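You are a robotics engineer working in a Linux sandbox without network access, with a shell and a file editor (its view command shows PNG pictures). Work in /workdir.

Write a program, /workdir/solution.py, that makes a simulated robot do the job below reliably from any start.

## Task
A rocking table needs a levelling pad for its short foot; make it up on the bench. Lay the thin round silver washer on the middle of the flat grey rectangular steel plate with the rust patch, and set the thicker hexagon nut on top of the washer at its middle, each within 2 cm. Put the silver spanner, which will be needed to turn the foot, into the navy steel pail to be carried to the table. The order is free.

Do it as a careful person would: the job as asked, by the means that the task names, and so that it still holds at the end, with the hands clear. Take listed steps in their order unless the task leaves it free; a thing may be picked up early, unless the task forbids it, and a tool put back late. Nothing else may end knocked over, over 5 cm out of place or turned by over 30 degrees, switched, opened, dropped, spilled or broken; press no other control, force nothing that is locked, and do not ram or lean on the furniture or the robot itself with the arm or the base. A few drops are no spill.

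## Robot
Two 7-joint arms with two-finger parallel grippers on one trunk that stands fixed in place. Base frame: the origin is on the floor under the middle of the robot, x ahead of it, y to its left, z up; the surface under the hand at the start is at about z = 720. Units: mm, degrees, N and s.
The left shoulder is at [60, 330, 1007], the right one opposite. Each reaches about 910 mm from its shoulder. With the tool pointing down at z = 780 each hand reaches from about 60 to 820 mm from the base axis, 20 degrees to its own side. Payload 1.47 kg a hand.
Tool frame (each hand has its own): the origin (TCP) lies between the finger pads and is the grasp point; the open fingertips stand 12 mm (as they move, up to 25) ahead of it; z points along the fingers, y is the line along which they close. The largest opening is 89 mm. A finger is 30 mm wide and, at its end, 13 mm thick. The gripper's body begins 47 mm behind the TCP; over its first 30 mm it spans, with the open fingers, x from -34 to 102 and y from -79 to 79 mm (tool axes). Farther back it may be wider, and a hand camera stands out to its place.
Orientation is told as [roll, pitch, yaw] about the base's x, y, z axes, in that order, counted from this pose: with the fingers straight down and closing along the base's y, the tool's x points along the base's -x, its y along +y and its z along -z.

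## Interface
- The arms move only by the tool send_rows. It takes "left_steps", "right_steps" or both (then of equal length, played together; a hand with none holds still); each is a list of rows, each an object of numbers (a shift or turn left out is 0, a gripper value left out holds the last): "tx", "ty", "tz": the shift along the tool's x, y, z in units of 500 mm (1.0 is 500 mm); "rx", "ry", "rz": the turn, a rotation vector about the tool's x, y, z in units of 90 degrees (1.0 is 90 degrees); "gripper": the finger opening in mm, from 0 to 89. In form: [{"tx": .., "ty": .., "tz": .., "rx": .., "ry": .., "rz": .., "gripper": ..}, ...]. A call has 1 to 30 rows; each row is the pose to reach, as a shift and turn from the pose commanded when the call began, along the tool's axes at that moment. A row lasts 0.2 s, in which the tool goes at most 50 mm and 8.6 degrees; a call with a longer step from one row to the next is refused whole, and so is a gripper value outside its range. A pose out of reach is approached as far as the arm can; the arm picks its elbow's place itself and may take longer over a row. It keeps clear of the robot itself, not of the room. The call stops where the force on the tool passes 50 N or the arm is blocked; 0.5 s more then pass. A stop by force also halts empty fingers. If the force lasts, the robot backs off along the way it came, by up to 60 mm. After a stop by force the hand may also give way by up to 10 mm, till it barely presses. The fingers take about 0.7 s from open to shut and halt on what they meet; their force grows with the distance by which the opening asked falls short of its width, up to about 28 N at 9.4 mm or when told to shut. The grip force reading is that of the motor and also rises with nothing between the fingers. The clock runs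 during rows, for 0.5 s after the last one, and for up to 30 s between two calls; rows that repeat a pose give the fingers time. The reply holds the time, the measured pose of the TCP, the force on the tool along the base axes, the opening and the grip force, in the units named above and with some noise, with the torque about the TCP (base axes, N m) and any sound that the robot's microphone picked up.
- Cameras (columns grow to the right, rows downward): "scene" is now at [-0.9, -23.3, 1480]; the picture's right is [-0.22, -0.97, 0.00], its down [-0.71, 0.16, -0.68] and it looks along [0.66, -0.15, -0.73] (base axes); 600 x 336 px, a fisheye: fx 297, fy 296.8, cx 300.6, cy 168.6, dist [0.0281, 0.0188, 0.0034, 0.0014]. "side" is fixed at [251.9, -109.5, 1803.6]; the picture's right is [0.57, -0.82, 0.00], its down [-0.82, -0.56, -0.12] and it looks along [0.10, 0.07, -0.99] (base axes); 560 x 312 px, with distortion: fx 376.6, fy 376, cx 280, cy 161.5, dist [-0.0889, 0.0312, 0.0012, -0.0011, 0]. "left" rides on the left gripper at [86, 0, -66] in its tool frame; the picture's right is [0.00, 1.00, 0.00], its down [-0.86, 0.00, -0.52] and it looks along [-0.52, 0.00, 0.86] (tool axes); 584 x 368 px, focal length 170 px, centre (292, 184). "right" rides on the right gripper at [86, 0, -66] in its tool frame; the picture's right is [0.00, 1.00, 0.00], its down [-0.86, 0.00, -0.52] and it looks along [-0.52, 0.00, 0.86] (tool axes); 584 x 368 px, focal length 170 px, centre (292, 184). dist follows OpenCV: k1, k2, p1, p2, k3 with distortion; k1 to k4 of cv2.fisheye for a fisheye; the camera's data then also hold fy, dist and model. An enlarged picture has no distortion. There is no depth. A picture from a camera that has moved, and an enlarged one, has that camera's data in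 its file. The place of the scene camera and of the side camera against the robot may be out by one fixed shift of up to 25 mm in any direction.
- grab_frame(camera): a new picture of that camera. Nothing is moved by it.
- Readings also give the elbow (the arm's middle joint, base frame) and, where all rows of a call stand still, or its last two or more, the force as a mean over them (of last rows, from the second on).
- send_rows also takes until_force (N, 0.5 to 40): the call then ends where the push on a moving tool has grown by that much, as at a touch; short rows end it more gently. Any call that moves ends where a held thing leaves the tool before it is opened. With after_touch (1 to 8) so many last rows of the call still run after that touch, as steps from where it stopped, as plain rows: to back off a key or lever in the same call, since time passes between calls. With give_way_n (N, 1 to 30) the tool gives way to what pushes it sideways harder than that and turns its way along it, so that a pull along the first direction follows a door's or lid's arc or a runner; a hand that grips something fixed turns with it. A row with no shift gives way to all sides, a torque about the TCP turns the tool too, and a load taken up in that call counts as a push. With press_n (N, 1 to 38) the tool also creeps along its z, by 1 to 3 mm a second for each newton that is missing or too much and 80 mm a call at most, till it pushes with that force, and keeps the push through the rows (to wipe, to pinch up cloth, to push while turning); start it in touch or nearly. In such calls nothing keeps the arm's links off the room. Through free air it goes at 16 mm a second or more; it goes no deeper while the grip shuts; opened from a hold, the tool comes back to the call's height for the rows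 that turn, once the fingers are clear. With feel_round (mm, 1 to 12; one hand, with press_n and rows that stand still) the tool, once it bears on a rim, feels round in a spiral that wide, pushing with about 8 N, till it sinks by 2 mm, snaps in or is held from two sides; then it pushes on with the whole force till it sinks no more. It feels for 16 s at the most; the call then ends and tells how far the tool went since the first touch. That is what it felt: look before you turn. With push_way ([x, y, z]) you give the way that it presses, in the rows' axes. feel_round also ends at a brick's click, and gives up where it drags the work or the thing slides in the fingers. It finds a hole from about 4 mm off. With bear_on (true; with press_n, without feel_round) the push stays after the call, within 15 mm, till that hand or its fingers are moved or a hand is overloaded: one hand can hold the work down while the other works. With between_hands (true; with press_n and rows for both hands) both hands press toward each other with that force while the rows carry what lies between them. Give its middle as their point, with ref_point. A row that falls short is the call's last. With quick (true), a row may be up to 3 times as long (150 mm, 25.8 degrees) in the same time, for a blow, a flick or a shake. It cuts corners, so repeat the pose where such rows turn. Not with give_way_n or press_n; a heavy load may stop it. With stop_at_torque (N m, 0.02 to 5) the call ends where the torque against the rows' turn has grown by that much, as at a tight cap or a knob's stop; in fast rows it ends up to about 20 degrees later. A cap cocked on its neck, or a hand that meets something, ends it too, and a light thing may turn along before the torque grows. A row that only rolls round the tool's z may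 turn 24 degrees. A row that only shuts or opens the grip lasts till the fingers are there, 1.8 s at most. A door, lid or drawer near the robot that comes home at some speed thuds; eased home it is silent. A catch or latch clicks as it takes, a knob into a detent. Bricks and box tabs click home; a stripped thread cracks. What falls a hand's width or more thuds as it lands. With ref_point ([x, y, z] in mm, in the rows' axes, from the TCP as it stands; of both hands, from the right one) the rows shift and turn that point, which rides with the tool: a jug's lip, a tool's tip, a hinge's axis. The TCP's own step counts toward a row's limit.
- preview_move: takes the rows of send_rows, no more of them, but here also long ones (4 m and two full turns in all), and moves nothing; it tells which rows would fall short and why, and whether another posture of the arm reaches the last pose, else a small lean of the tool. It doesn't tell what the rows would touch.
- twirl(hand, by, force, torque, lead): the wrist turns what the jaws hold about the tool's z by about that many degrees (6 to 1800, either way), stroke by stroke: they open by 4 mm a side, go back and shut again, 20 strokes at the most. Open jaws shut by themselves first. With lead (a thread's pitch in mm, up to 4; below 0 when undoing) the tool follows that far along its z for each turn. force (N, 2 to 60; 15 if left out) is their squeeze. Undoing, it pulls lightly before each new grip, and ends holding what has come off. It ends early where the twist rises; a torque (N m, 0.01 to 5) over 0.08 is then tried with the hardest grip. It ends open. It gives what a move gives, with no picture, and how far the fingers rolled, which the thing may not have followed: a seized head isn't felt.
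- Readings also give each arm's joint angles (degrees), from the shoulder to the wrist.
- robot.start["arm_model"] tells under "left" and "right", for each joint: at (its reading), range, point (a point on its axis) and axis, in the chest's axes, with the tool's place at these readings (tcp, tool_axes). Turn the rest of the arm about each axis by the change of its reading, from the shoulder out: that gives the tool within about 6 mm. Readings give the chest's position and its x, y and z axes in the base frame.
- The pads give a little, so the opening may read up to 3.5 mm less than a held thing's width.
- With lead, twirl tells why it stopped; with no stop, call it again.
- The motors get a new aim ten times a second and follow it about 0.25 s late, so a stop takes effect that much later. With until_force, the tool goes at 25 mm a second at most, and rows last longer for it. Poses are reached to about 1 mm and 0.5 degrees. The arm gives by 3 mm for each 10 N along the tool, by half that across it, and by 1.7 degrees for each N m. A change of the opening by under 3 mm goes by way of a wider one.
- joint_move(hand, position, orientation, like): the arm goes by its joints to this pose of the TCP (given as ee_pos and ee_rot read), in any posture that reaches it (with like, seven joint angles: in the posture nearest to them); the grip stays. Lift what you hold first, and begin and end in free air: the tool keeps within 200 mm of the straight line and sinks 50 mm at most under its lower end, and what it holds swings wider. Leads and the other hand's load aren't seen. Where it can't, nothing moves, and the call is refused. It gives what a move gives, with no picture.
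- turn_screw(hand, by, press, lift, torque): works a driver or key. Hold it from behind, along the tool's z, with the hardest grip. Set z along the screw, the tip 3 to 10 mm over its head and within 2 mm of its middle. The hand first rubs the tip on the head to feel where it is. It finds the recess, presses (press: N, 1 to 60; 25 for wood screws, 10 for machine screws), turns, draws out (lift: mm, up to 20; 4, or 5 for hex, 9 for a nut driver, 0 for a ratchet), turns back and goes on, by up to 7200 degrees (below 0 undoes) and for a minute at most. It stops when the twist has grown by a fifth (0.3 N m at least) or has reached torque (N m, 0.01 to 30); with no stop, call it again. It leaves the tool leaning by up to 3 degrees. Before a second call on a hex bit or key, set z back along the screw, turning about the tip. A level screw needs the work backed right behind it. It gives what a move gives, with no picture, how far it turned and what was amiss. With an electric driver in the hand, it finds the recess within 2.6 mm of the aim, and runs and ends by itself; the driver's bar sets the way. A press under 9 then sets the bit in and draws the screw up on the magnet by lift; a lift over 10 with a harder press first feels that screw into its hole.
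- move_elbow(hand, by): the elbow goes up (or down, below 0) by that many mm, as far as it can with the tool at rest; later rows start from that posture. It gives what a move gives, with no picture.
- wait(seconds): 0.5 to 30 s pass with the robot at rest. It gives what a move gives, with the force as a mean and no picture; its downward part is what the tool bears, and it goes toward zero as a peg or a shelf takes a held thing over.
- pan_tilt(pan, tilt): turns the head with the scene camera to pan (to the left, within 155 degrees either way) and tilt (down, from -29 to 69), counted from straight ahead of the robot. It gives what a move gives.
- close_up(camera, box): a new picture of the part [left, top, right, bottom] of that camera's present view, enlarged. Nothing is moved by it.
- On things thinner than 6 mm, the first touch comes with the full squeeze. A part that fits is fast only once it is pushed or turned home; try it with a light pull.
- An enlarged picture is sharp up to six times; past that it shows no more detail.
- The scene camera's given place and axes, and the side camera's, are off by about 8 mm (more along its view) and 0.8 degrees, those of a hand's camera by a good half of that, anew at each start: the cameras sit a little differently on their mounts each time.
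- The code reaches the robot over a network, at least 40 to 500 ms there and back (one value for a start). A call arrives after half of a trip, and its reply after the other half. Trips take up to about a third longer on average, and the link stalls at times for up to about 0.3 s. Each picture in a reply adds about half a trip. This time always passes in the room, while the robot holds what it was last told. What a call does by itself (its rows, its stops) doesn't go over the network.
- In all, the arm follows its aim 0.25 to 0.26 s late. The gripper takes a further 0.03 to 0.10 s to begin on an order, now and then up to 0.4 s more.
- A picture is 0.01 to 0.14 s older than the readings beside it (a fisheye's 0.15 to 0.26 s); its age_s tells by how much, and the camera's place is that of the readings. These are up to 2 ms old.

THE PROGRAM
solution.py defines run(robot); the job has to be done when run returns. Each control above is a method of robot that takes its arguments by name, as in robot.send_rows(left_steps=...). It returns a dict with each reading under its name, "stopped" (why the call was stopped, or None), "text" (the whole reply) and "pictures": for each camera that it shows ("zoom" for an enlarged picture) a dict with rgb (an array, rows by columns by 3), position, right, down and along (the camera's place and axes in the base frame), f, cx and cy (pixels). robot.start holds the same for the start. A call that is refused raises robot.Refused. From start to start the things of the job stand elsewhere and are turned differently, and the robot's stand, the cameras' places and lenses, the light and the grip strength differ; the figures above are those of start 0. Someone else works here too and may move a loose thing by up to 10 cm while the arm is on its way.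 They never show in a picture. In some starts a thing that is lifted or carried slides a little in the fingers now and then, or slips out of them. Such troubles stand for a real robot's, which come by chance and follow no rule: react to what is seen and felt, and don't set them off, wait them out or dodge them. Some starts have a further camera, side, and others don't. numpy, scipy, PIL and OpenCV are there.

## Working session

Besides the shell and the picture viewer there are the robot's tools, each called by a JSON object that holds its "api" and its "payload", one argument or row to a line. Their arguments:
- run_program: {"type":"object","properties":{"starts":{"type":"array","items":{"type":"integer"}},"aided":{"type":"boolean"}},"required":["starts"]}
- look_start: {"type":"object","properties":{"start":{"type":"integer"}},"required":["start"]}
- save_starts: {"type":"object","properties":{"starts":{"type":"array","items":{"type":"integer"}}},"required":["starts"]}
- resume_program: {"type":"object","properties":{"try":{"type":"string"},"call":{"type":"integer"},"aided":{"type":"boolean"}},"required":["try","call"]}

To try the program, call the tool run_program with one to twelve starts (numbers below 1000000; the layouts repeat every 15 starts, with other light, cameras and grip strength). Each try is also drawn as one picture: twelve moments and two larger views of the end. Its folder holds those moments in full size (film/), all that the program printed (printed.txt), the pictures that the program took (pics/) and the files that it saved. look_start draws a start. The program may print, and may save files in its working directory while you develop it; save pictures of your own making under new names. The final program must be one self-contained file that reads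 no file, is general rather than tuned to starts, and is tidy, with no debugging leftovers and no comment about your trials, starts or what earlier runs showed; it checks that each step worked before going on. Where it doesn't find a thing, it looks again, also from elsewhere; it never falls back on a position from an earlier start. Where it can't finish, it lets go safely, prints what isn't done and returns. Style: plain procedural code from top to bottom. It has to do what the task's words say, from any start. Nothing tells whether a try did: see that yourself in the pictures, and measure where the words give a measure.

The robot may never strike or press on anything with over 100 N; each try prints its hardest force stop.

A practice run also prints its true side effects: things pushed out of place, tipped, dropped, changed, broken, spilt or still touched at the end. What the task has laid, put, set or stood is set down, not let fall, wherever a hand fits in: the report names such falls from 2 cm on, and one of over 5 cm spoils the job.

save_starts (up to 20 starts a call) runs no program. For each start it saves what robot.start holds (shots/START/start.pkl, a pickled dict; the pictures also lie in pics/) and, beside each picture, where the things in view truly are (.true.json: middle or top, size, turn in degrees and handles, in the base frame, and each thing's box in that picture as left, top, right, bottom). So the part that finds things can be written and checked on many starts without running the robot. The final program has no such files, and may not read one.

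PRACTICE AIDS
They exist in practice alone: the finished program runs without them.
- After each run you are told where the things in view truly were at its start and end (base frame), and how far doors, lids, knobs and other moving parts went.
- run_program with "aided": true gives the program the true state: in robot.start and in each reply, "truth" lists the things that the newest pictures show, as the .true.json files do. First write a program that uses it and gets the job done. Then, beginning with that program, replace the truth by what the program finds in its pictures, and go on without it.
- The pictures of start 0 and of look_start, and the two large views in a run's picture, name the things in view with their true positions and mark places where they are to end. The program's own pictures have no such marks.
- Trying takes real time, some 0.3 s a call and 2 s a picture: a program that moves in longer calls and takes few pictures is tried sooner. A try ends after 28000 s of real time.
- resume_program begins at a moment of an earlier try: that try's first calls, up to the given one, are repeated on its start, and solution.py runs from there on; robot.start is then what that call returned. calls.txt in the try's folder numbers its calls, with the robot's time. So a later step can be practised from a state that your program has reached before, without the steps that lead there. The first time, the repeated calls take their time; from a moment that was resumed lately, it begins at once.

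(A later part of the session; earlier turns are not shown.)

```bash
cd /workdir; sed -n 520,1000p dev/main.py; cat dev/scen_crowd.py; cat dev/debug_tail.py; cat dev/tr.py; cat dev/mk.sh
```

```text
    point = min(shaft, key=lambda at: distance(at, xy) + 20 * max(0, nearest - 10 - distance(at, hub)))
    away = bearing(hub, point)
    return hub + max(distance(point, hub), nearest) * unit(away), away


def go_low(job, hand, xy, z, heading, opening=None):
    """Go to a pose near the bench: straight if the pail leaves room, else over its rim."""
    require(pail_gap(job, xy, heading) > 2, "the pail leaves no room for the hand")
    require(distance(xy, SHOULDER[hand]) > 187, f"the {hand} arm cannot fold so far")
    way = way_to(job, hand, xy, z, heading, 10)
    gaps = [pail_gap(job, pose[:2], pose[3]) if pose[2] < TRAVEL - 10 else np.inf for pose in way]
    if min(gaps) < min(20, gaps[0] - 2, gaps[-1] - 2):
        fly(job, hand, xy, TRAVEL, heading, opening)
    move(job, hand, xy, z, heading, opening, step=25)


# ---------------------------------------------------------------- looking

def enlarged(job, hand, box):
    picture = job["robot"].close_up(camera=hand, box=[int(edge) for edge in box])["pictures"]["zoom"]
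    return corrected(picture, job["mounts"][hand])


def view_of(job, hand, xy, z, radius):
    """An enlarged picture of a level disc, as far as the hand's camera sees it."""
    start = job["robot"].start
    view = corrected(start["pictures"][hand], job["mounts"][hand])
    (was, was_axes), (now, now_axes) = pose_in(start, hand), pose_in(job["reading"], hand)
    since = now_axes @ was_axes.T
    view.update(eye=now + since @ (view["eye"] - was), frame=since @ view["frame"])
    size = np.array(view["rgb"].shape[1::-1])
    pixels = np.clip(to_pixel(view, arc(*xy, radius), z), 0, size)
    half = size / 2 * np.clip((np.ptp(pixels, axis=0) / size).max(), 1 / 6, 1)
    middle = np.clip((pixels.min(axis=0) + pixels.max(axis=0)) / 2, half, size - half)
    return enlarged(job, hand, [*(middle - half), *(middle + half)])


def look(job, hand, name, xy, radius, floor, least="weak", heading=0):
    """Place and angle of a shape within a radius of xy, or None."""
    z = floor + SHAPE[name]["top"]
    view = view_of(job, hand, xy, z, radius + extent(name) + 3)
    score, place, angle = best_match(view, name, xy, radius, z, heading)
    if name == "plate" and not rusty(view, place, z):
        return None
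    return (place, angle) if score >= SHAPE[name][least] else None


def rusty(view, xy, z):
    shade, _ = top_view(view, xy - 32, xy + 32, z, 1.0)
    redness = cv2.GaussianBlur(shade[..., 0] - shade[..., 2], (0, 0), 1.5)
    return np.percentile(redness, 95) - np.percentile(redness, 15) > 0.08


def track(job, hand, name, xy, least="weak"):
    """Look for a thing at about xy and note its place."""
    found = look(job, hand, name, xy, 14, floor_under(job, name, xy), least)
    if found:
        job["places"][name] = found
    return found


def seen_from_above(job, hand, name, xy, z):
    """Bring a hand's camera over xy; True if the thing is plainly there."""
    heading = outward(hand, xy)
    span = np.clip(distance(xy, SHOULDER[hand]) - 45, *REACH)
    x, y = SHOULDER[hand] + span * unit(heading)
    fly(job, hand, (np.clip(x, 230, 670), y), z, heading, 36)
    return bool(track(job, hand, name, xy, "weak" if supports(job, name, xy) else "sure"))


def likely_places(job, hand, name, view, low, high):
    """Where something in a wide view still resembles the thing at a closer look."""
    z = BENCH + SHAPE[name]["top"]
    corners = to_plane(view, np.array([(0, 0), (0, 1), (1, 0), (1, 1)]) * view["rgb"].shape[1::-1], z)
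    low = np.max([low, corners.min(axis=0), WORK_AREA[0]], axis=0)
    high = np.min([high, corners.max(axis=0), WORK_AREA[1]], axis=0)
    if (high <= low).any():
        return []
    looks = [look(job, hand, name, xy, 14, floor_under(job, name, xy))
             for score, xy, _ in rough_matches(view, name, low, high, z) if score > 0.25]
    return [found[0] for found in looks if found]


def search(job, name, hand):
    """Search the whole bench for a thing, from one lookout after another."""
    other = "right" if hand == "left" else "left"
    boxes = [(0, 0, 584, 368)] + [(left, top, left + 222, top + 140)
                                  for top in (0, 95) for left in (181, 40, 322)]
    dismissed = []
    for x, y, heading in ((480, 130, 0), (340, 300, -130), (620, 250, 20), (330, 0, 0)):
        for searcher in (hand, other):
            for box in boxes:
                fly(job, searcher, (x, y * SIDE[searcher]), 1050, heading * SIDE[searcher], 89)
                for xy in likely_places(job, searcher, name, enlarged(job, searcher, box), *WORK_AREA):
                    if any(distance(xy, old) < 15 for old in dismissed):
                        continue
                    if seen_from_above(job, hand_for(xy), name, xy, HIGH):
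                        return
                    dismissed.append(xy)
    raise LookupError(f"the {name} is nowhere to be seen")


def locate(job, name, hand):
    """Where a thing was last seen, after a search if it has not been."""
    if name not in job["places"]:
        search(job, name, hand)
    return job["places"][name][0]


def seen_near(job, hand, name, xy):
    """True if a thing is seen from above at xy or a little way from it."""
    z = HIGH if name == "pail" else TRAVEL
    if seen_from_above(job, hand, name, xy, z):
        return True
    view = view_of(job, hand, xy, BENCH + SHAPE[name]["top"], 125 + extent(name))
    return any(seen_from_above(job, hand, name, nearby, z)
               for nearby in likely_places(job, hand, name, view, xy - 125, xy + 125))


def find(job, name, hand):
    """Get a thing's present place from above; it may have been moved since it was last seen."""
    for _ in range(3):
        if seen_near(job, hand, name, locate(job, name, hand)):
            return job["places"][name][0]
        del job["places"][name]
    raise RuntimeError(f"the {name} is not found again from above")


def measure_mount(job, hand, middle):
    """How a hand's camera sits on its mount, from three views of the bench about a middle."""
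    side, pictures = SIDE[hand], []
    for (dx, dy), z, heading in (((0, 0), 1000, 180), ((-20, 70), 950, -100), ((0, -50), 960, -10)):
        fly(job, hand, middle + (dx, dy * side), z, heading * side, 89)
        pictures.append(job["robot"].close_up(camera=hand, box=[117, 5, 467, 225])["pictures"]["zoom"])
    mount, agreeing = fit_mount(pictures, middle)
    require(agreeing >= 60, f"the {hand} camera's views of the bench do not agree")
    return mount


# ---------------------------------------------------------------- handling

def between_fingers(job, hand, name, ahead, floor):
    """How far ahead of the TCP a thing's middle lies, or None if it is not seen there."""
    here, _, heading = stance(job, hand)
    seen = look(job, hand, "held " + name, here + ahead * unit(heading), 12, floor, heading=heading)
    if not seen:
        return None
    ahead, aside = (seen[0] - here) @ turn(heading)
    return ahead if abs(aside) < 6 else None


def slide_spanner(job, hand, start, away):
    """Slide the spanner a little way over the bench, under the tips of the shut fingers."""
    xy, angle = job["places"]["spanner"]
    end = start + 50 * unit(away)
    heading = min(away + np.arange(0, 360, 10),
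                  key=lambda way: pose_cost(job, hand, start, way) + pose_cost(job, hand, end, way)
                  + 40 * max(0, 3 - finger_room(job, "spanner", start, way, 4)[0]))
    z = BENCH + SHAPE["spanner"]["top"] + tip_ahead(4)
    go_low(job, hand, start, z + HOVER, heading, 4)
    require(abs(feel_down(job, hand, start, z)) < 7, "the fingertips did not meet the spanner")
    follow(job, hand, way_to(job, hand, end, stance(job, hand)[1], heading, 4), press_n=7)
    job["places"]["spanner"] = (xy + end - start, angle)


def reach_round(job, hand, name, spot, heading):
    """Stand the open fingers round a thing and tell how far ahead it lies; None if it has moved.

    Close views are shaded and cut short, so they are overruled for a thing
    that is seen from above at the same place again and again.
    """
    xy = job["places"][name][0]
    opening, floor = GRIP[name]["opening"], floor_under(job, name, xy)
    z, planned = floor + tip_ahead(opening), (xy - spot) @ unit(heading)
    settled = len(missed_grips(job, name, xy)) >= 2
    go_low(job, hand, spot, z + HOVER, heading, opening)
    job["missed"].append((name, xy, heading))
    seen = track(job, hand, name, xy, "faint")
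    along, aside = (seen[0] - xy) @ turn(heading) if seen else (np.inf, np.inf)
    if abs(along) < 7 and abs(aside) < 4:
        spot = spot + aside * unit(heading + 90)
    elif not settled:
        return None
    above = feel_down(job, hand, spot, z)
    ahead = between_fingers(job, hand, name, planned, floor)
    if ahead is None or abs(ahead - planned) > 6:
        if not settled:
            return None
        ahead = planned
    require(above < 8, f"the fingers met something beside the {name}")
    return ahead


def approach(job, name, goal):
    """Get the fingers of a hand that also reaches the goal round a thing, making room if need be."""
    for _ in range(5):
        hand = hand_for(job["places"][name][0], goal)
        if hand != hand_for(find(job, name, hand), goal):
            continue
        spot, heading = plan_grip(job, hand, name)
        slide = plan_slide(job, hand, spot, heading) if name == "spanner" else None
        if slide:
            slide_spanner(job, hand, *slide)
            continue
        ahead = reach_round(job, hand, name, spot, heading)
        if ahead is not None:
            return hand, ahead
    raise RuntimeError(f"the fingers do not get round the {name}")


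def pick(job, name, goal):
    """Grip a thing and lift it a little; gives the hand that holds it."""
    hand, ahead = approach(job, name, goal)
    grip, xy = GRIP[name], job["places"][name][0]
    floor = floor_under(job, name, xy)
    press = grip["press"] - supports(job, name, xy).get("washer", 0)
    if stance(job, hand)[1] > floor + tip_ahead(grip["opening"]) + 3:
        press = max(press, 0)
    openings = [grip["opening"]] * 2 + list(grip["closing"]) + [grip["closing"][-1]] * 3
    send(job, hand, [{"tz": press / 500, "gripper": opening} for opening in openings])
    here, height, heading = stance(job, hand)
    job["load"] = dict(name=name, hand=hand, ahead=ahead, origin=(here, height, heading),
                       hang=height - floor)
    require(holds(job, hand, name), f"the fingers did not get hold of the {name}")
    move(job, hand, here, height + grip["lift"], step=8)
    require(holds(job, hand, name), f"the {name} slipped out on lifting")
    job["missed"].pop()
    return hand


def measure_load(job):
    """How far ahead of the TCP the held thing's middle is now; it may have slid."""
    load = job["load"]
    hand, name = load["hand"], load["name"]
    require(holds(job, hand, name), f"the {name} slipped out")
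    ahead = between_fingers(job, hand, name, load["ahead"], stance(job, hand)[1] - load["hang"])
    if ahead is not None:
        load["ahead"] = ahead
    return load["ahead"]


def check_base(job, hand, base):
    """The exact place of what the load is to go onto or into."""
    xy = job["places"][base][0]
    seen = track(job, hand, base, xy)
    require(seen and distance(seen[0], xy) < 8, f"the {base} is no longer in its place")
    return seen[0]


def carry_over(job, xy):
    """Bring the held part a little short of xy, where the camera sees past it."""
    load = job["load"]
    hand = load["hand"]
    _, height, facing = stance(job, hand)
    heading = min(facing + np.arange(0, 360, 10),
                  key=lambda way: 0.3 * abs(wrap(way - facing))
                  + max(pose_cost(job, hand, xy - short * unit(way), way) for short in (0, 30)))
    go_low(job, hand, xy - 30 * unit(heading), height, heading)


def set_down(job, xy):
    """Lower the held part till it touches, with its middle at xy, and let go."""
    load = job["load"]
    hand, name = load["hand"], load["name"]
    heading, z = stance(job, hand)[2], floor_under(job, name, xy) + load["hang"]
    spot = xy - measure_load(job) * unit(heading)
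    move(job, hand, spot, z + 8, heading, step=15)
    above = feel_down(job, hand, spot, z, force=2.5)
    require(holds(job, hand, name), f"the {name} slipped out")
    require(above < 7, f"something is in the way of the {name}")
    job["places"][name] = (xy, 0.0)
    let_go(job, hand)


def stack(job, name, base):
    """Set the washer on the plate, or the nut on the washer."""
    hand = pick(job, name, job["places"][base][0])
    carry_over(job, job["places"][base][0])
    set_down(job, check_base(job, hand, base))


def set_nut_aside(job):
    """Take the nut off the plate, to a free place on the robot's side of it."""
    middle = job["places"]["plate"][0]
    spots = arc(*middle, 105, 120, 240, 13)
    room = np.min([gap(job, name, spots) - (50 if name == "pail" else 0) for name in PLAN], axis=0)
    xy = spots[np.argmax(np.minimum(room, 40) - np.maximum(0, 330 - spots[:, 0]))]
    pick(job, "nut", xy)
    carry_over(job, xy)
    set_down(job, xy)


def stow_spanner(job):
    """Lay the spanner flat on the pail's floor; hand and spanner share what play there is."""
    xy = job["places"]["pail"][0]
    hand = pick(job, "spanner", xy)
    heading, z = outward(hand, xy), BENCH + PAIL_FLOOR + job["load"]["hang"]
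    spot = xy - measure_load(job) * unit(heading)
    for _ in range(3):
        rise(job, hand, HIGH)
        move(job, hand, spot, HIGH, heading)
        xy, ahead = check_base(job, hand, "pail"), measure_load(job)
        require(abs(ahead - HAND_MIDDLE) < 7.5, "the spanner has slid too far to fit into the pail")
        spot = xy - (ahead + HAND_MIDDLE) / 2 * unit(heading)
        move(job, hand, spot, TRAVEL - 15, heading, step=20)
        above = feel_down(job, hand, spot, z)
        if 4 < above < 35 and holds(job, hand, "spanner"):
            above = feel_down(job, hand, spot, z, force=7)
        require(holds(job, hand, "spanner"), "the spanner slipped out")
        if above < 12:
            job["places"]["spanner"] = (xy, heading)
            let_go(job, hand)
            return
    raise RuntimeError("the spanner does not go down into the pail")


# ---------------------------------------------------------------- after a mishap

def put_back(job):
    """Set down what is still held where it came from, or note where it was lost."""
    load = job["load"]
    hand, name = load["hand"], load["name"]
    xy, z, heading = load["origin"]
    here, _, facing = stance(job, hand)
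    if not holds(job, hand, name):
        job["places"][name] = (here + load["ahead"] * unit(facing), facing)
    else:
        clear = HIGH if name == "spanner" else TRAVEL
        rise(job, hand, clear)
        move(job, hand, xy, clear, heading)
        move(job, hand, xy, z + HOVER, heading, step=20)
        feel_down(job, hand, xy, z)
    let_go(job, hand)


def tip_over(job, hand, xy, angle):
    """Tip a standing nut back toward the plate it rolled off, by a rising push of the shut fingers."""
    ahead = min(unit(angle + 90), unit(angle - 90), key=lambda way: gap(job, "plate", xy + 12 * way))
    start, z = xy - 25 * ahead, floor_under(job, "nut", xy) + tip_ahead(4)
    heading = min(angle + np.arange(0, 360, 90), key=lambda way: pose_cost(job, hand, start, way))
    go_low(job, hand, start, z + HOVER, heading, 4)
    free = follow(job, hand, way_to(job, hand, start, z + 4, heading, 8), until_force=3)
    require(free, "the fingers met something beside the nut")
    move(job, hand, xy - 8 * ahead, z + 17, step=5)
    job["places"]["nut"] = (xy + 12 * ahead, angle)


def lay_nut_flat(job):
    """See that the nut lies flat; a fall may have left it standing on its edge."""
    for _ in range(3):
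        xy = locate(job, "nut", "left")
        hand = hand_for(xy, job["places"]["plate"][0])
        if seen_near(job, hand, "nut", xy) or not seen_near(job, hand, "standing nut", xy):
            return
        tip_over(job, hand, *job["places"].pop("standing nut"))


def back_off(job):
    if job["load"]:
        put_back(job)
    for hand in SIDE:
        park(job, hand)


def untangle(job):
    """Bring arms that no longer follow their rows back to a plain posture, by their joints."""
    for hand in SIDE:
        here, height, _ = stance(job, hand)
        if height < TRAVEL - 10 and distance(here, SHOULDER[hand]) < REACH[0] + 15:
            move(job, hand, here + 30 * unit(outward(hand, here)), height + 15, step=10)
            rise(job, hand)
        if stance(job, hand)[1] > TRAVEL - 10:
            job["reading"] = job["robot"].joint_move(
                hand=hand, position=[*PARKING[hand], HIGH], orientation=[0, 0, 180], like=PLAIN_POSTURE)
    back_off(job)


def get_clear(job, reason=None):
    """End with both hands empty and parked."""
    if reason:
        print(f"At {job['reading']['time']:.0f} s: {reason}.")
    for remedy in (back_off, back_off, untangle):
        try:
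            return remedy(job)
        except (RuntimeError, job["robot"].Refused) as trouble:
            print(f"While getting clear: {trouble}.")


# ---------------------------------------------------------------- checking

def spanner_to_stow(job):
    """The spanner, unless it is seen to lie in the pail; then None."""
    hand = hand_for(locate(job, "pail", "right"))
    pail = find(job, "pail", hand)
    inside = look(job, hand, "spanner", pail, 30, BENCH + PAIL_FLOOR)
    if not inside:
        return "spanner"
    job["places"]["spanner"] = inside
    return None


def part_to_stack(job):
    """The part of the pad that is not yet in its place, or None."""
    hand = hand_for(locate(job, "plate", "left"))
    middle = find(job, "plate", hand)
    top = BENCH + PLATE_THICKNESS
    nut = look(job, hand, "nut hole", middle, 22, top + WASHER_THICKNESS)
    washer = look(job, hand, "washer rim" if nut else "washer", middle, 16, top)
    for name, seen in (("washer", washer), ("nut", nut)):
        if seen:
            job["places"][name] = seen
    if not washer or distance(washer[0], middle) > (15 if nut else 7):
        return "washer"
    if not nut or distance(nut[0], washer[0]) > 5:
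        return "nut"
    print(f"The washer is {distance(washer[0], middle):.0f} mm off the plate's middle, "
          f"the nut {distance(nut[0], washer[0]):.0f} mm off the washer's.")
    return None


# ---------------------------------------------------------------- the job

def put_in_place(job, name):
    if name == "spanner":
        locate(job, "spanner", "right")
        stow_spanner(job)
    elif name == "nut":
        lay_nut_flat(job)
        stack(job, "nut", "washer")
    elif distance(locate(job, "nut", "left"), job["places"]["plate"][0]) < 35:
        set_nut_aside(job)
    else:
        locate(job, "washer", "left")
        stack(job, "washer", "plate")


def work(job, misplaced, tries):
    """Look what is out of place and move it, till a look shows that all is right."""
    for tries_left in range(tries, -1, -1):
        try:
            name = misplaced(job)
            if name is None:
                return True
            if tries_left:
                put_in_place(job, name)
        except (RuntimeError, LookupError, job["robot"].Refused) as trouble:
            get_clear(job, trouble)
            if isinstance(trouble, LookupError):
                break
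    return False


def calibrate(job, hand):
    for x, y in ((400.0, 150.0), (430.0, 200.0), (450.0, 100.0)):
        try:
            job["mounts"][hand] = measure_mount(job, hand, np.array([x, y * SIDE[hand]]))
            return
        except (RuntimeError, job["robot"].Refused) as trouble:
            get_clear(job, trouble)


def survey(job):
    """Note where the parts of the pad lie, so that the fingers keep off them."""
    for name in ("plate", "nut", "washer"):
        try:
            locate(job, name, "left")
        except (RuntimeError, LookupError, job["robot"].Refused) as trouble:
            get_clear(job, trouble)


def run(robot):
    job = dict(robot=robot, reading=robot.start, places={}, load=None, missed=[],
               mounts={hand: np.zeros(6) for hand in SIDE})
    calibrate(job, "left")
    calibrate(job, "right")
    survey(job)
    stowed = work(job, spanner_to_stow, 12)
    stacked = work(job, part_to_stack, 16)
    get_clear(job)
    print("The spanner is in the pail." if stowed else "Not done: the spanner is not in the pail.")
    print("The pad is made up." if stacked else "Not done: washer and nut are not stacked on the plate.")


from_lay = [(351,204),(399,180),(401,227),(370,352),(435,169),(412,233),(356,198),(334,109),(397,240),(376,130),(425,214),(264,133),(348,286),(326,254),(324,125)]
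def run(robot):
    job = dict(robot=robot, reading=robot.start, places={}, load=None, missed=[], mounts={hand: np.zeros(6) for hand in SIDE})
    calibrate(job, "left"); calibrate(job, "right"); survey(job)
    T = {t["name"]: t for t in robot.start["truth"]}
    k = int(np.argmin([distance(T["washer"]["centre"][:2], l) for l in from_lay]))
    locate(job, "pail", "right"); locate(job, "spanner", "right")
    # neighbour, where it is to lie in the spanner's frame, spanner angle (None: along the plate), error put on its noted place
    other, along, aside, angle, stale = {
        0: ("nut", -28, -17, -60, 0), 1: ("nut", -22, -17, -55, 0), 2: ("nut", -4, -17, -80, 0), 4: ("nut", -45, 18, -70, 0),
        5: ("washer", -28, -20, -60, 0), 6: ("nut", -28, 0, -70, 0), 7: ("plate", -28, 43, None, 0), 8: ("plate", -10, 46, None, 0),
        9: ("nut", -28, -17, -70, 30), 10: ("plate", -75, 0, -100, 0), 13: ("nut", 5, 1, -40, 0), 14: ("washer", -28, 0, -50, 0)}[k]
    for _ in range(5):
        try:
            hub = find(job, other, "left")
            if angle is None:
                angle = min(job["places"]["plate"][1] + np.array([0, 180]), key=lambda a: abs(wrap(a + 40)))
            xy = hub - turn(angle) @ [along, aside]
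            hand = pick(job, "spanner", xy)
            spot = xy - measure_load(job) * unit(angle)
            z = BENCH + job["load"]["hang"]
            go_low(job, hand, spot, z + 25, angle)
            feel_down(job, hand, spot, z)
            require(holds(job, hand, "spanner"), "slipped")
            job["places"]["spanner"] = (xy, angle); let_go(job, hand)
            break
        except RuntimeError as e:
            get_clear(job, "staging: " + str(e))
    get_clear(job); job["missed"].clear()
    job["places"][other] = (hub + stale * unit(angle - 90), job["places"][other][1])
    find(job, "spanner", "right")
    print("staged", other, ((hub - job["places"]["spanner"][0]) @ turn(job["places"]["spanner"][1])).round(), "at", job["reading"]["time"])
    n = len(_L["calls"])
    print(work(job, spanner_to_stow, 12), job["reading"]["time"], "slides", sum("press_n" in c["opts"] for c in _L["calls"][n:]))
    print(work(job, part_to_stack, 16)); get_clear(job)


# ======================= development logging (not part of the final program)
import pickle as _pickle, inspect as _inspect
_L = dict(calls=[], matches=[], npic=0, truth=None, job=None)
class _Proxy:
    def __init__(s, r):
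        s._r = r; s.start = r.start; s.Refused = r.Refused
    def __getattr__(s, n):
        f = getattr(s._r, n)
        def g(**k):
            out = f(**k)
            if n == "close_up": _L["npic"] += 1
            if out.get("truth"): _L["truth"] = out["truth"]
            rec = {a: b for a, b in out.items() if a not in ("pictures", "text")}
            rec["call"] = n; rec["npic"] = _L["npic"]
            rec["opts"] = {a: (b if not a.endswith("_steps") else (len(b), b[-1])) for a, b in k.items()}
            rec["stack"] = [fr.function for fr in _inspect.stack(0)[1:9] if fr.function in globals()]
            rec["text"] = out.get("text", "")[:600]
            _L["calls"].append(rec)
            return out
        return g
_best_match = best_match
def best_match(view, name, xy, radius, z, heading=0):
    r = _best_match(view, name, xy, radius, z, heading)
    _L["matches"].append(dict(view={k: v for k, v in view.items() if k != "rgb"}, npic=_L["npic"], name=name, xy=np.array(xy), radius=radius, z=z,
                              result=r, truth=_L["truth"], ncall=len(_L["calls"]),
                              stack=[fr.function for fr in _inspect.stack(0)[1:9] if fr.function in globals()]))
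    return r
_fit_mount = fit_mount
def fit_mount(pictures, middle):
    r = _fit_mount(pictures, middle); _L.setdefault("mounts", []).append(r); return r
_run = run
def run(robot):
    try:
        _run(_Proxy(robot))
    finally:
        _pickle.dump(_L, open("debug.pkl", "wb"))
import pickle,sys,glob,os,numpy as np
def loadrun(d):
    L=pickle.load(open(d+'/debug.pkl','rb'))
    F=[f for f in sorted(glob.glob(d+'/pics/*zoom.png'),key=lambda f:int(os.path.basename(f).split('_')[0]))]
    L['files']=F or ['x/%03d_zoom.png'%i for i in range(L['npic'])]
    return L
NM={'washer':'washer','washer rim':'washer','nut':'nut','nut hole':'nut','plate':'steel hanger plate','spanner':'spanner','pail':'navy steel pail'}
def tru(T,name):
    for t in T or []:
        if t['name']==NM.get(name.replace('held ','')): return t
if __name__=='__main__':
    d=sys.argv[1];t0=float(sys.argv[2]);t1=float(sys.argv[3]);L=loadrun(d)
    M={};now=0
    for m in L['matches']: M.setdefault(m['ncall'],[]).append(m)
    for i,c in enumerate(L['calls']):
        now=c.get('time',now);c['time']=now
        if not t0<=c['time']<=t1: continue
        if c['call']=='close_up':
            s=''
            for m in M.get(i+1,[]):
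                sc,p,a=m['result'];t=tru(m['truth'],m['name'])
                s+=f" [{m['name']} {sc:.2f} @{p.round(1)} {a:.0f}"+(f" true {np.round(t['centre'],1)} {t['yaw']:.0f}" if t else '')+']'
            print(i+1,f"{c['time']:.1f} pic {os.path.basename(L['files'][c['npic']-1])[:-9]}",'<'.join(c['stack'][2:5]),s)
        else:
            h='left' if ('left_steps' in c['opts'] or c['opts'].get('hand')=='left') else 'right'
            print(i+1,f"{c['time']:.1f} {h[0]}",np.round(c[h+'_ee_pos']).astype(int),np.round(c[h+'_ee_rot']).astype(int),'w',c[h+'_width'],'f',c[h+'_finger_force'],'F',np.round(c[h+'_contact_force']).astype(int),'<'.join(c['stack'][2:5]),(c['stopped'] or '')[:70])
#!/bin/sh
cd /workdir
if [ "$1" = debug ]; then cat dev/main.py dev/debug_tail.py > solution.py; else cp dev/main.py solution.py; fi
python3 -m pyflakes solution.py 2>/dev/null; python3 -c "import ast;ast.parse(open('/workdir/solution.py').read())"; wc -l solution.py
```

```bash
cd /workdir; cat runs/046_start0/printed.txt; python3 dev/tr.py runs/046_start0 0 2000 | grep -E "slide|\[spanner|\[nut|\[plate" | cut -c1-220 | head -90
```

```text
staged nut [-28. -15.] at 148.2
At 242 s: the fingers do not get round the spanner.
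At 306 s: the fingers did not get hold of the spanner.
True 387.7 slides 8
At 754 s: the nut is nowhere to be seen.
False
20 41.0 pic 026 look<likely_places<search  [plate 0.96 @[388.6  15.1] 145 true [388.  15. 722.] -35]
21 41.0 pic 028 look<likely_places<search  [plate 0.26 @[185.9  52.3] 90 true [388.  15. 722.] -35]
22 41.0 pic 029 look<likely_places<search  [plate 0.25 @[179.6 160.3] 91 true [388.  15. 722.] -35]
24 49.2 pic 031 look<track<seen_from_above  [plate 0.95 @[388.   15.2] 145 true [388.  15. 722.] -35]
27 51.9 pic 035 look<likely_places<search  [nut 0.79 @[278.   14.8] -4 true [278.  15. 724.] 176]
28 51.9 pic 037 look<likely_places<search  [nut 0.25 @[354.7 205.6] 5 true [278.  15. 724.] 176]
29 51.9 pic 038 look<likely_places<search  [nut 0.28 @[351.1 204.2] -7 true [278.  15. 724.] 176]
31 62.5 pic 040 look<track<seen_from_above  [nut 0.87 @[278.2  15.3] -4 true [278.  15. 724.] 176]
47 78.8 pic 059 look<likely_places<search  [spanner 0.79 @[ 300.1 -126.7] 8 true [ 302. -127.  724.] 8]
48 78.8 pic 061 look<likely_places<search  [spanner 0.28 @[212.4  94.2] 90 true [ 302. -127.  724.] 8]
49 78.8 pic 062 look<likely_places<search  [spanner 0.24 @[ 212.4 -303.6] 270 true [ 302. -127.  724.] 8]
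51 98.8 pic 065 look<track<seen_from_above  [spanner 0.85 @[ 302.4 -126.7] 8 true [ 302. -127.  724.] 8]
54 106.5 pic 069 look<track<seen_from_above  [nut 0.86 @[277.9  15.1] -4 true [278.  15. 724.] 176]
57 112.4 pic 073 look<track<seen_from_above  [spanner 0.84 @[ 302.1 -126.6] 8 true [ 302. -127.  724.] 8]
59 116.6 pic 075 look<track<reach_round  [spanner 0.76 @[ 299.3 -127.1] 8 true [ 302. -127.  724.] 8]
74 148.2 pic 094 look<track<seen_from_above  [spanner 0.90 @[306.2   0.8] 305 true [306.   1. 724.] -56]
77 153.0 pic 098 look<spanner_to_stow<work  [spanner 0.08 @[ 590.3 -204.5] 134 true [306.   1. 724.] -56]
79 158.2 pic 100 look<track<seen_from_above  [spanner 0.90 @[306.2   1. ] 305 true [306.   1. 724.] -56]
80 162.8 r [322  -4 800] [   0    0 -125] w 5.1 f 0.2 F [0 0 0] move<go_low<slide_spanner 
81 165.1 r [323  -5 760] [   0    0 -125] w 5.1 f 0.1 F [ 0  0 -1] feel_down<slide_spanner<approach 
82 168.0 r [324  -6 751] [   0    0 -125] w 5.1 f 0.1 F [0 0 1] feel_down<slide_spanner<approach stopped in row 11 (right hand): the force on the tool changed by as mu
83 171.3 r [364  23 750] [   0    0 -125] w 5.1 f 0.0 F [1 1 1] slide_spanner<approach<pick 
86 175.2 pic 109 look<track<seen_from_above  [spanner 0.88 @[334.5  23. ] 311 true [334.  23. 724.] -50]
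87 180.1 r [337   6 801] [  0   0 -39] w 3.4 f 0.2 F [ 0  1 -1] move<go_low<slide_spanner 
88 182.5 r [337   5 759] [  0   0 -39] w 3.4 f 0.1 F [0 0 0] feel_down<slide_spanner<approach 
89 185.1 r [337   6 750] [  0   0 -39] w 3.4 f 0.0 F [0 0 0] feel_down<slide_spanner<approach stopped in row 10 (right hand): the force on the tool changed by as mu
90 188.3 r [300 -25 750] [  0   0 -39] w 3.4 f 1.0 F [1 2 7] slide_spanner<approach<pick 
93 194.1 pic 117 look<track<seen_from_above  [spanner 0.88 @[299.6  -7.6] 296 true [299.  -8. 724.] -64]
94 197.8 r [314 -16 799] [   0    0 -134] w 3.2 f 0.0 F [0 1 0] move<go_low<slide_spanner 
95 200.3 r [316 -17 760] [   0    0 -134] w 3.2 f 0.1 F [0 0 0] feel_down<slide_spanner<approach 
96 203.3 r [316 -16 750] [   0    0 -134] w 3.2 f 0.1 F [-1  0  0] feel_down<slide_spanner<approach stopped in row 11 (right hand): the force on the tool changed by as mu
97 206.6 r [359   5 750] [   0    0 -134] w 3.0 f 0.1 F [-4 -3  8] slide_spanner<approach<pick 
100 210.4 pic 126 look<track<seen_from_above  [spanner 0.90 @[337.4  12.2] 307 true [337.  12. 724.] -53]
101 215.6 r [339  -4 800] [  0   0 147] w 4.1 f 0.1 F [ 0  0 -1] move<go_low<slide_spanner 
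102 218.0 r [338  -6 760] [  0   0 148] w 4.1 f 0.1 F [0 0 0] feel_down<slide_spanner<approach 
103 220.8 r [339  -5 751] [  0   0 148] w 4.1 f 0.0 F [0 0 0] feel_down<slide_spanner<approach stopped in row 11 (right hand): the force on the tool changed by as mu
104 224.2 r [301 -33 750] [  0   0 148] w 4.3 f 0.9 F [2 1 6] slide_spanner<approach<pick 
107 230.1 pic 134 look<track<seen_from_above  [spanner 0.89 @[301.2 -15.1] 299 true [301. -15. 724.] -61]
108 233.7 r [319 -23 799] [   0    0 -131] w 4.4 f 0.0 F [ 0 -1 -1] move<go_low<slide_spanner 
109 235.9 r [316 -23 760] [   0    0 -131] w 4.4 f 0.0 F [-2  0  0] feel_down<slide_spanner<approach 
110 238.7 r [317 -23 751] [   0    0 -131] w 4.4 f 0.1 F [-1  0  0] feel_down<slide_spanner<approach stopped in row 10 (right hand): the force on the tool changed by as mu
111 242.0 r [361   1 751] [   0    0 -131] w 4.0 f 0.1 F [-3 -1  6] slide_spanner<approach<pick 
116 250.5 pic 145 look<spanner_to_stow<work  [spanner 0.07 @[ 596.4 -208.3] 139 true [339.   8. 724.] -44]
118 255.4 pic 147 look<track<seen_from_above  [spanner 0.90 @[338.6   8.2] 317 true [339.   8. 724.] -44]
119 260.4 r [344  -9 799] [  0   0 147] w 5.0 f 0.2 F [0 0 0] move<go_low<slide_spanner 
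120 262.7 r [342 -10 760] [  0   0 147] w 5.0 f 0.0 F [1 0 0] feel_down<slide_spanner<approach 
121 265.6 r [343  -9 751] [  0   0 147] w 5.0 f 0.0 F [ 0 -1  0] feel_down<slide_spanner<approach stopped in row 11 (right hand): the force on the tool changed by as mu
122 268.9 r [310 -43 750] [  0   0 146] w 5.4 f 1.0 F [2 2 7] slide_spanner<approach<pick 
125 275.4 pic 155 look<track<seen_from_above  [spanner 0.89 @[305.8 -26.1] 308 true [305. -27. 724.] -52]
126 279.0 r [308 -44 799] [   0   -1 -132] w 3.1 f 0.0 F [1 0 0] move<go_low<slide_spanner 
127 281.2 r [306 -44 760] [   0    0 -131] w 3.1 f 0.1 F [0 0 0] feel_down<slide_spanner<approach 
128 284.1 r [306 -44 750] [   0    0 -131] w 3.1 f 0.0 F [ 0 -1  0] feel_down<slide_spanner<approach stopped in row 11 (right hand): the force on the tool changed by as mu
129 287.4 r [270 -73 750] [   0    1 -132] w 3.1 f 0.0 F [2 2 6] slide_spanner<approach<pick 
132 291.2 pic 163 look<track<seen_from_above  [spanner 0.90 @[270.4 -55.1] 311 true [270. -56. 724.] -49]
134 296.4 pic 166 look<track<reach_round  [spanner 0.74 @[270.1 -56.2] 311 true [270. -56. 724.] -49]
145 317.9 pic 178 look<spanner_to_stow<work  [spanner 0.08 @[ 615.5 -209.4] 163 true [272. -55. 724.] -50]
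147 323.1 pic 180 look<track<seen_from_above  [spanner 0.91 @[271.9 -54.3] 310 true [272. -55. 724.] -50]
148 327.0 r [273 -73 800] [   0    0 -130] w 4.0 f 0.0 F [-1 -1  0] move<go_low<slide_spanner 
149 328.3 r [273 -72 800] [   0    0 -130] w 4.0 f 0.0 F [0 0 0] slide_spanner<approach<pick 
150 330.8 r [274 -72 760] [   0    0 -130] w 4.0 f 0.0 F [ 1 -1  0] feel_down<slide_spanner<approach 
151 333.7 r [274 -72 751] [   0    0 -130] w 4.0 f 0.1 F [0 0 0] feel_down<slide_spanner<approach stopped in row 11 (right hand): the force on the tool changed by as mu
152 337.0 r [ 237 -103  750] [   0    0 -130] w 4.0 f 0.0 F [2 2 5] slide_spanner<approach<pick 
155 341.9 pic 189 look<track<seen_from_above  [spanner 0.89 @[238.8 -81.9] 304 true [238. -82. 722.] -56]
157 347.3 pic 191 look<track<reach_round  [spanner 0.86 @[238.2 -82.1] 304 true [238. -82. 722.] -56]
177 387.7 pic 213 look<spanner_to_stow<work  [spanner 0.77 @[ 619.2 -179. ] 16 true [ 619. -179.  728.] 16]
180 396.2 pic 216 look<track<seen_from_above  [plate 0.95 @[396.7  21.7] 138 true [397.  22. 722.] -42]
181 396.2 pic 217 look<part_to_stack<work  [nut hole 0.15 @[375.8   1. ] 0 true [151. -29.  54.] -94]
193 415.0 pic 230 look<track<check_base  [plate 0.73 @[396.5  21.8] 138 true [397.  22. 722.] -42]
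201 426.9 pic 239 look<track<seen_from_above  [plate 0.95 @[396.6  21.9] 138 true [397.  22. 722.] -42]
202 426.9 pic 240 look<part_to_stack<work  [nut hole 0.37 @[398.7  19.7] 0 true [151. -29.  54.] -94]
205 429.8 pic 243 look<track<seen_from_above  [nut 0.02 @[284.3  24.5] 21 true [151. -29.  54.] -94]
207 429.8 pic 245 look<likely_places<seen_near  [nut 0.24 @[393.4  18.3] 27 true [151. -29.  54.] -94]
208 429.8 pic 246 look<likely_places<seen_near  [nut 0.24 @[393.3  18.3] 28 true [151. -29.  54.] -94]
216 439.1 pic 254 look<track<seen_from_above  [nut 0.02 @[283.3  23.9] 28 true [151. -29.  54.] -94]
218 439.1 pic 256 look<likely_places<seen_near  [nut 0.26 @[392.   18.6] -5 true [151. -29.  54.] -94]
219 439.1 pic 257 look<likely_places<seen_near  [nut 0.25 @[391.6  19.1] 27 true [151. -29.  54.] -94]
220 439.1 pic 258 look<likely_places<seen_near  [nut 0.24 @[359.6  52.4] 33 true [151. -29.  54.] -94]
223 443.9 pic 262 look<likely_places<search  [nut 0.27 @[400.2  26.2] 29 true [151. -29.  54.] -94]
224 443.9 pic 263 look<likely_places<search  [nut 0.25 @[402.1  23.5] 55 true [151. -29.  54.] -94]
225 443.9 pic 264 look<likely_places<search  [nut 0.16 @[215.3 106.6] 14 true [151. -29.  54.] -94]
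228 453.9 pic 267 look<likely_places<search  [nut 0.22 @[637.9 136.8] 44 true [151. -29.  54.] -94]
229 453.9 pic 268 look<likely_places<search  [nut 0.15 @[613.2 252.8] 12 true [151. -29.  54.] -94]
236 461.8 pic 275 look<likely_places<search  [nut 0.26 @[399.1  21.2] 20 true [151. -29.  54.] -94]
237 461.8 pic 276 look<likely_places<search  [nut 0.28 @[401.7  25.5] 53 true [151. -29.  54.] -94]
242 470.6 pic 282 look<likely_places<search  [nut 0.26 @[401.8  25.5] 49 true [151. -29.  54.] -94]
243 470.6 pic 283 look<likely_places<search  [nut 0.29 @[401.9  25.6] 0 true [151. -29.  54.] -94]
247 482.0 pic 287 look<likely_places<search  [nut 0.34 @[ 545.6 -197.6] 15 true [151. -29.  54.] -94]
248 482.0 pic 288 look<likely_places<search  [nut 0.29 @[401.9  18.5] 22 true [151. -29.  54.] -94]
249 482.0 pic 289 look<likely_places<search  [nut 0.24 @[401.7  18.2] 35 true [151. -29.  54.] -94]
252 493.6 pic 293 look<likely_places<search  [nut 0.39 @[ 545.4 -197.7] 30 true [151. -29.  54.] -94]
```

```bash
cd /workdir; cat runs/046_start5/printed.txt; cat runs/046_start13/printed.txt
```

```text
staged washer [-28. -23.] at 159.1
At 187 s: the right hand fell short of its aim.
While getting clear: the right hand fell short of its aim.
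While getting clear: the right hand fell short of its aim.
While getting clear: the right hand fell short of its aim.
At 198 s: the right hand fell short of its aim.
While getting clear: the right hand fell short of its aim.
At 241 s: the right hand fell short of its aim.
While getting clear: the right hand fell short of its aim.
While getting clear: the right hand fell short of its aim.
While getting clear: the right hand fell short of its aim.
At 251 s: the right hand fell short of its aim.
While getting clear: the right hand fell short of its aim.
While getting clear: the right hand fell short of its aim.
While getting clear: the right hand fell short of its aim.
At 309 s: the right hand stopped in row 7 (right hand): the held thing left the tool; the commanded pose is now the measured one.
True 444.0 slides 5
The washer is 1 mm off the plate's middle, the nut 2 mm off the washer's.
True
staged nut [6. 1.] at 184.3
At 219 s: the fingertips did not meet the spanner.
At 242 s: the fingertips did not meet the spanner.
At 266 s: the fingertips did not meet the spanner.
At 292 s: the fingertips did not meet the spanner.
At 317 s: the fingertips did not meet the spanner.
At 343 s: the fingertips did not meet the spanner.
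At 367 s: the fingertips did not meet the spanner.
At 390 s: the fingertips did not meet the spanner.
At 415 s: the fingertips did not meet the spanner.
At 439 s: the fingertips did not meet the spanner.
At 463 s: the fingertips did not meet the spanner.
At 489 s: the fingertips did not meet the spanner.
False 498.1 slides 0
At 941 s: the nut is nowhere to be seen.
False
```

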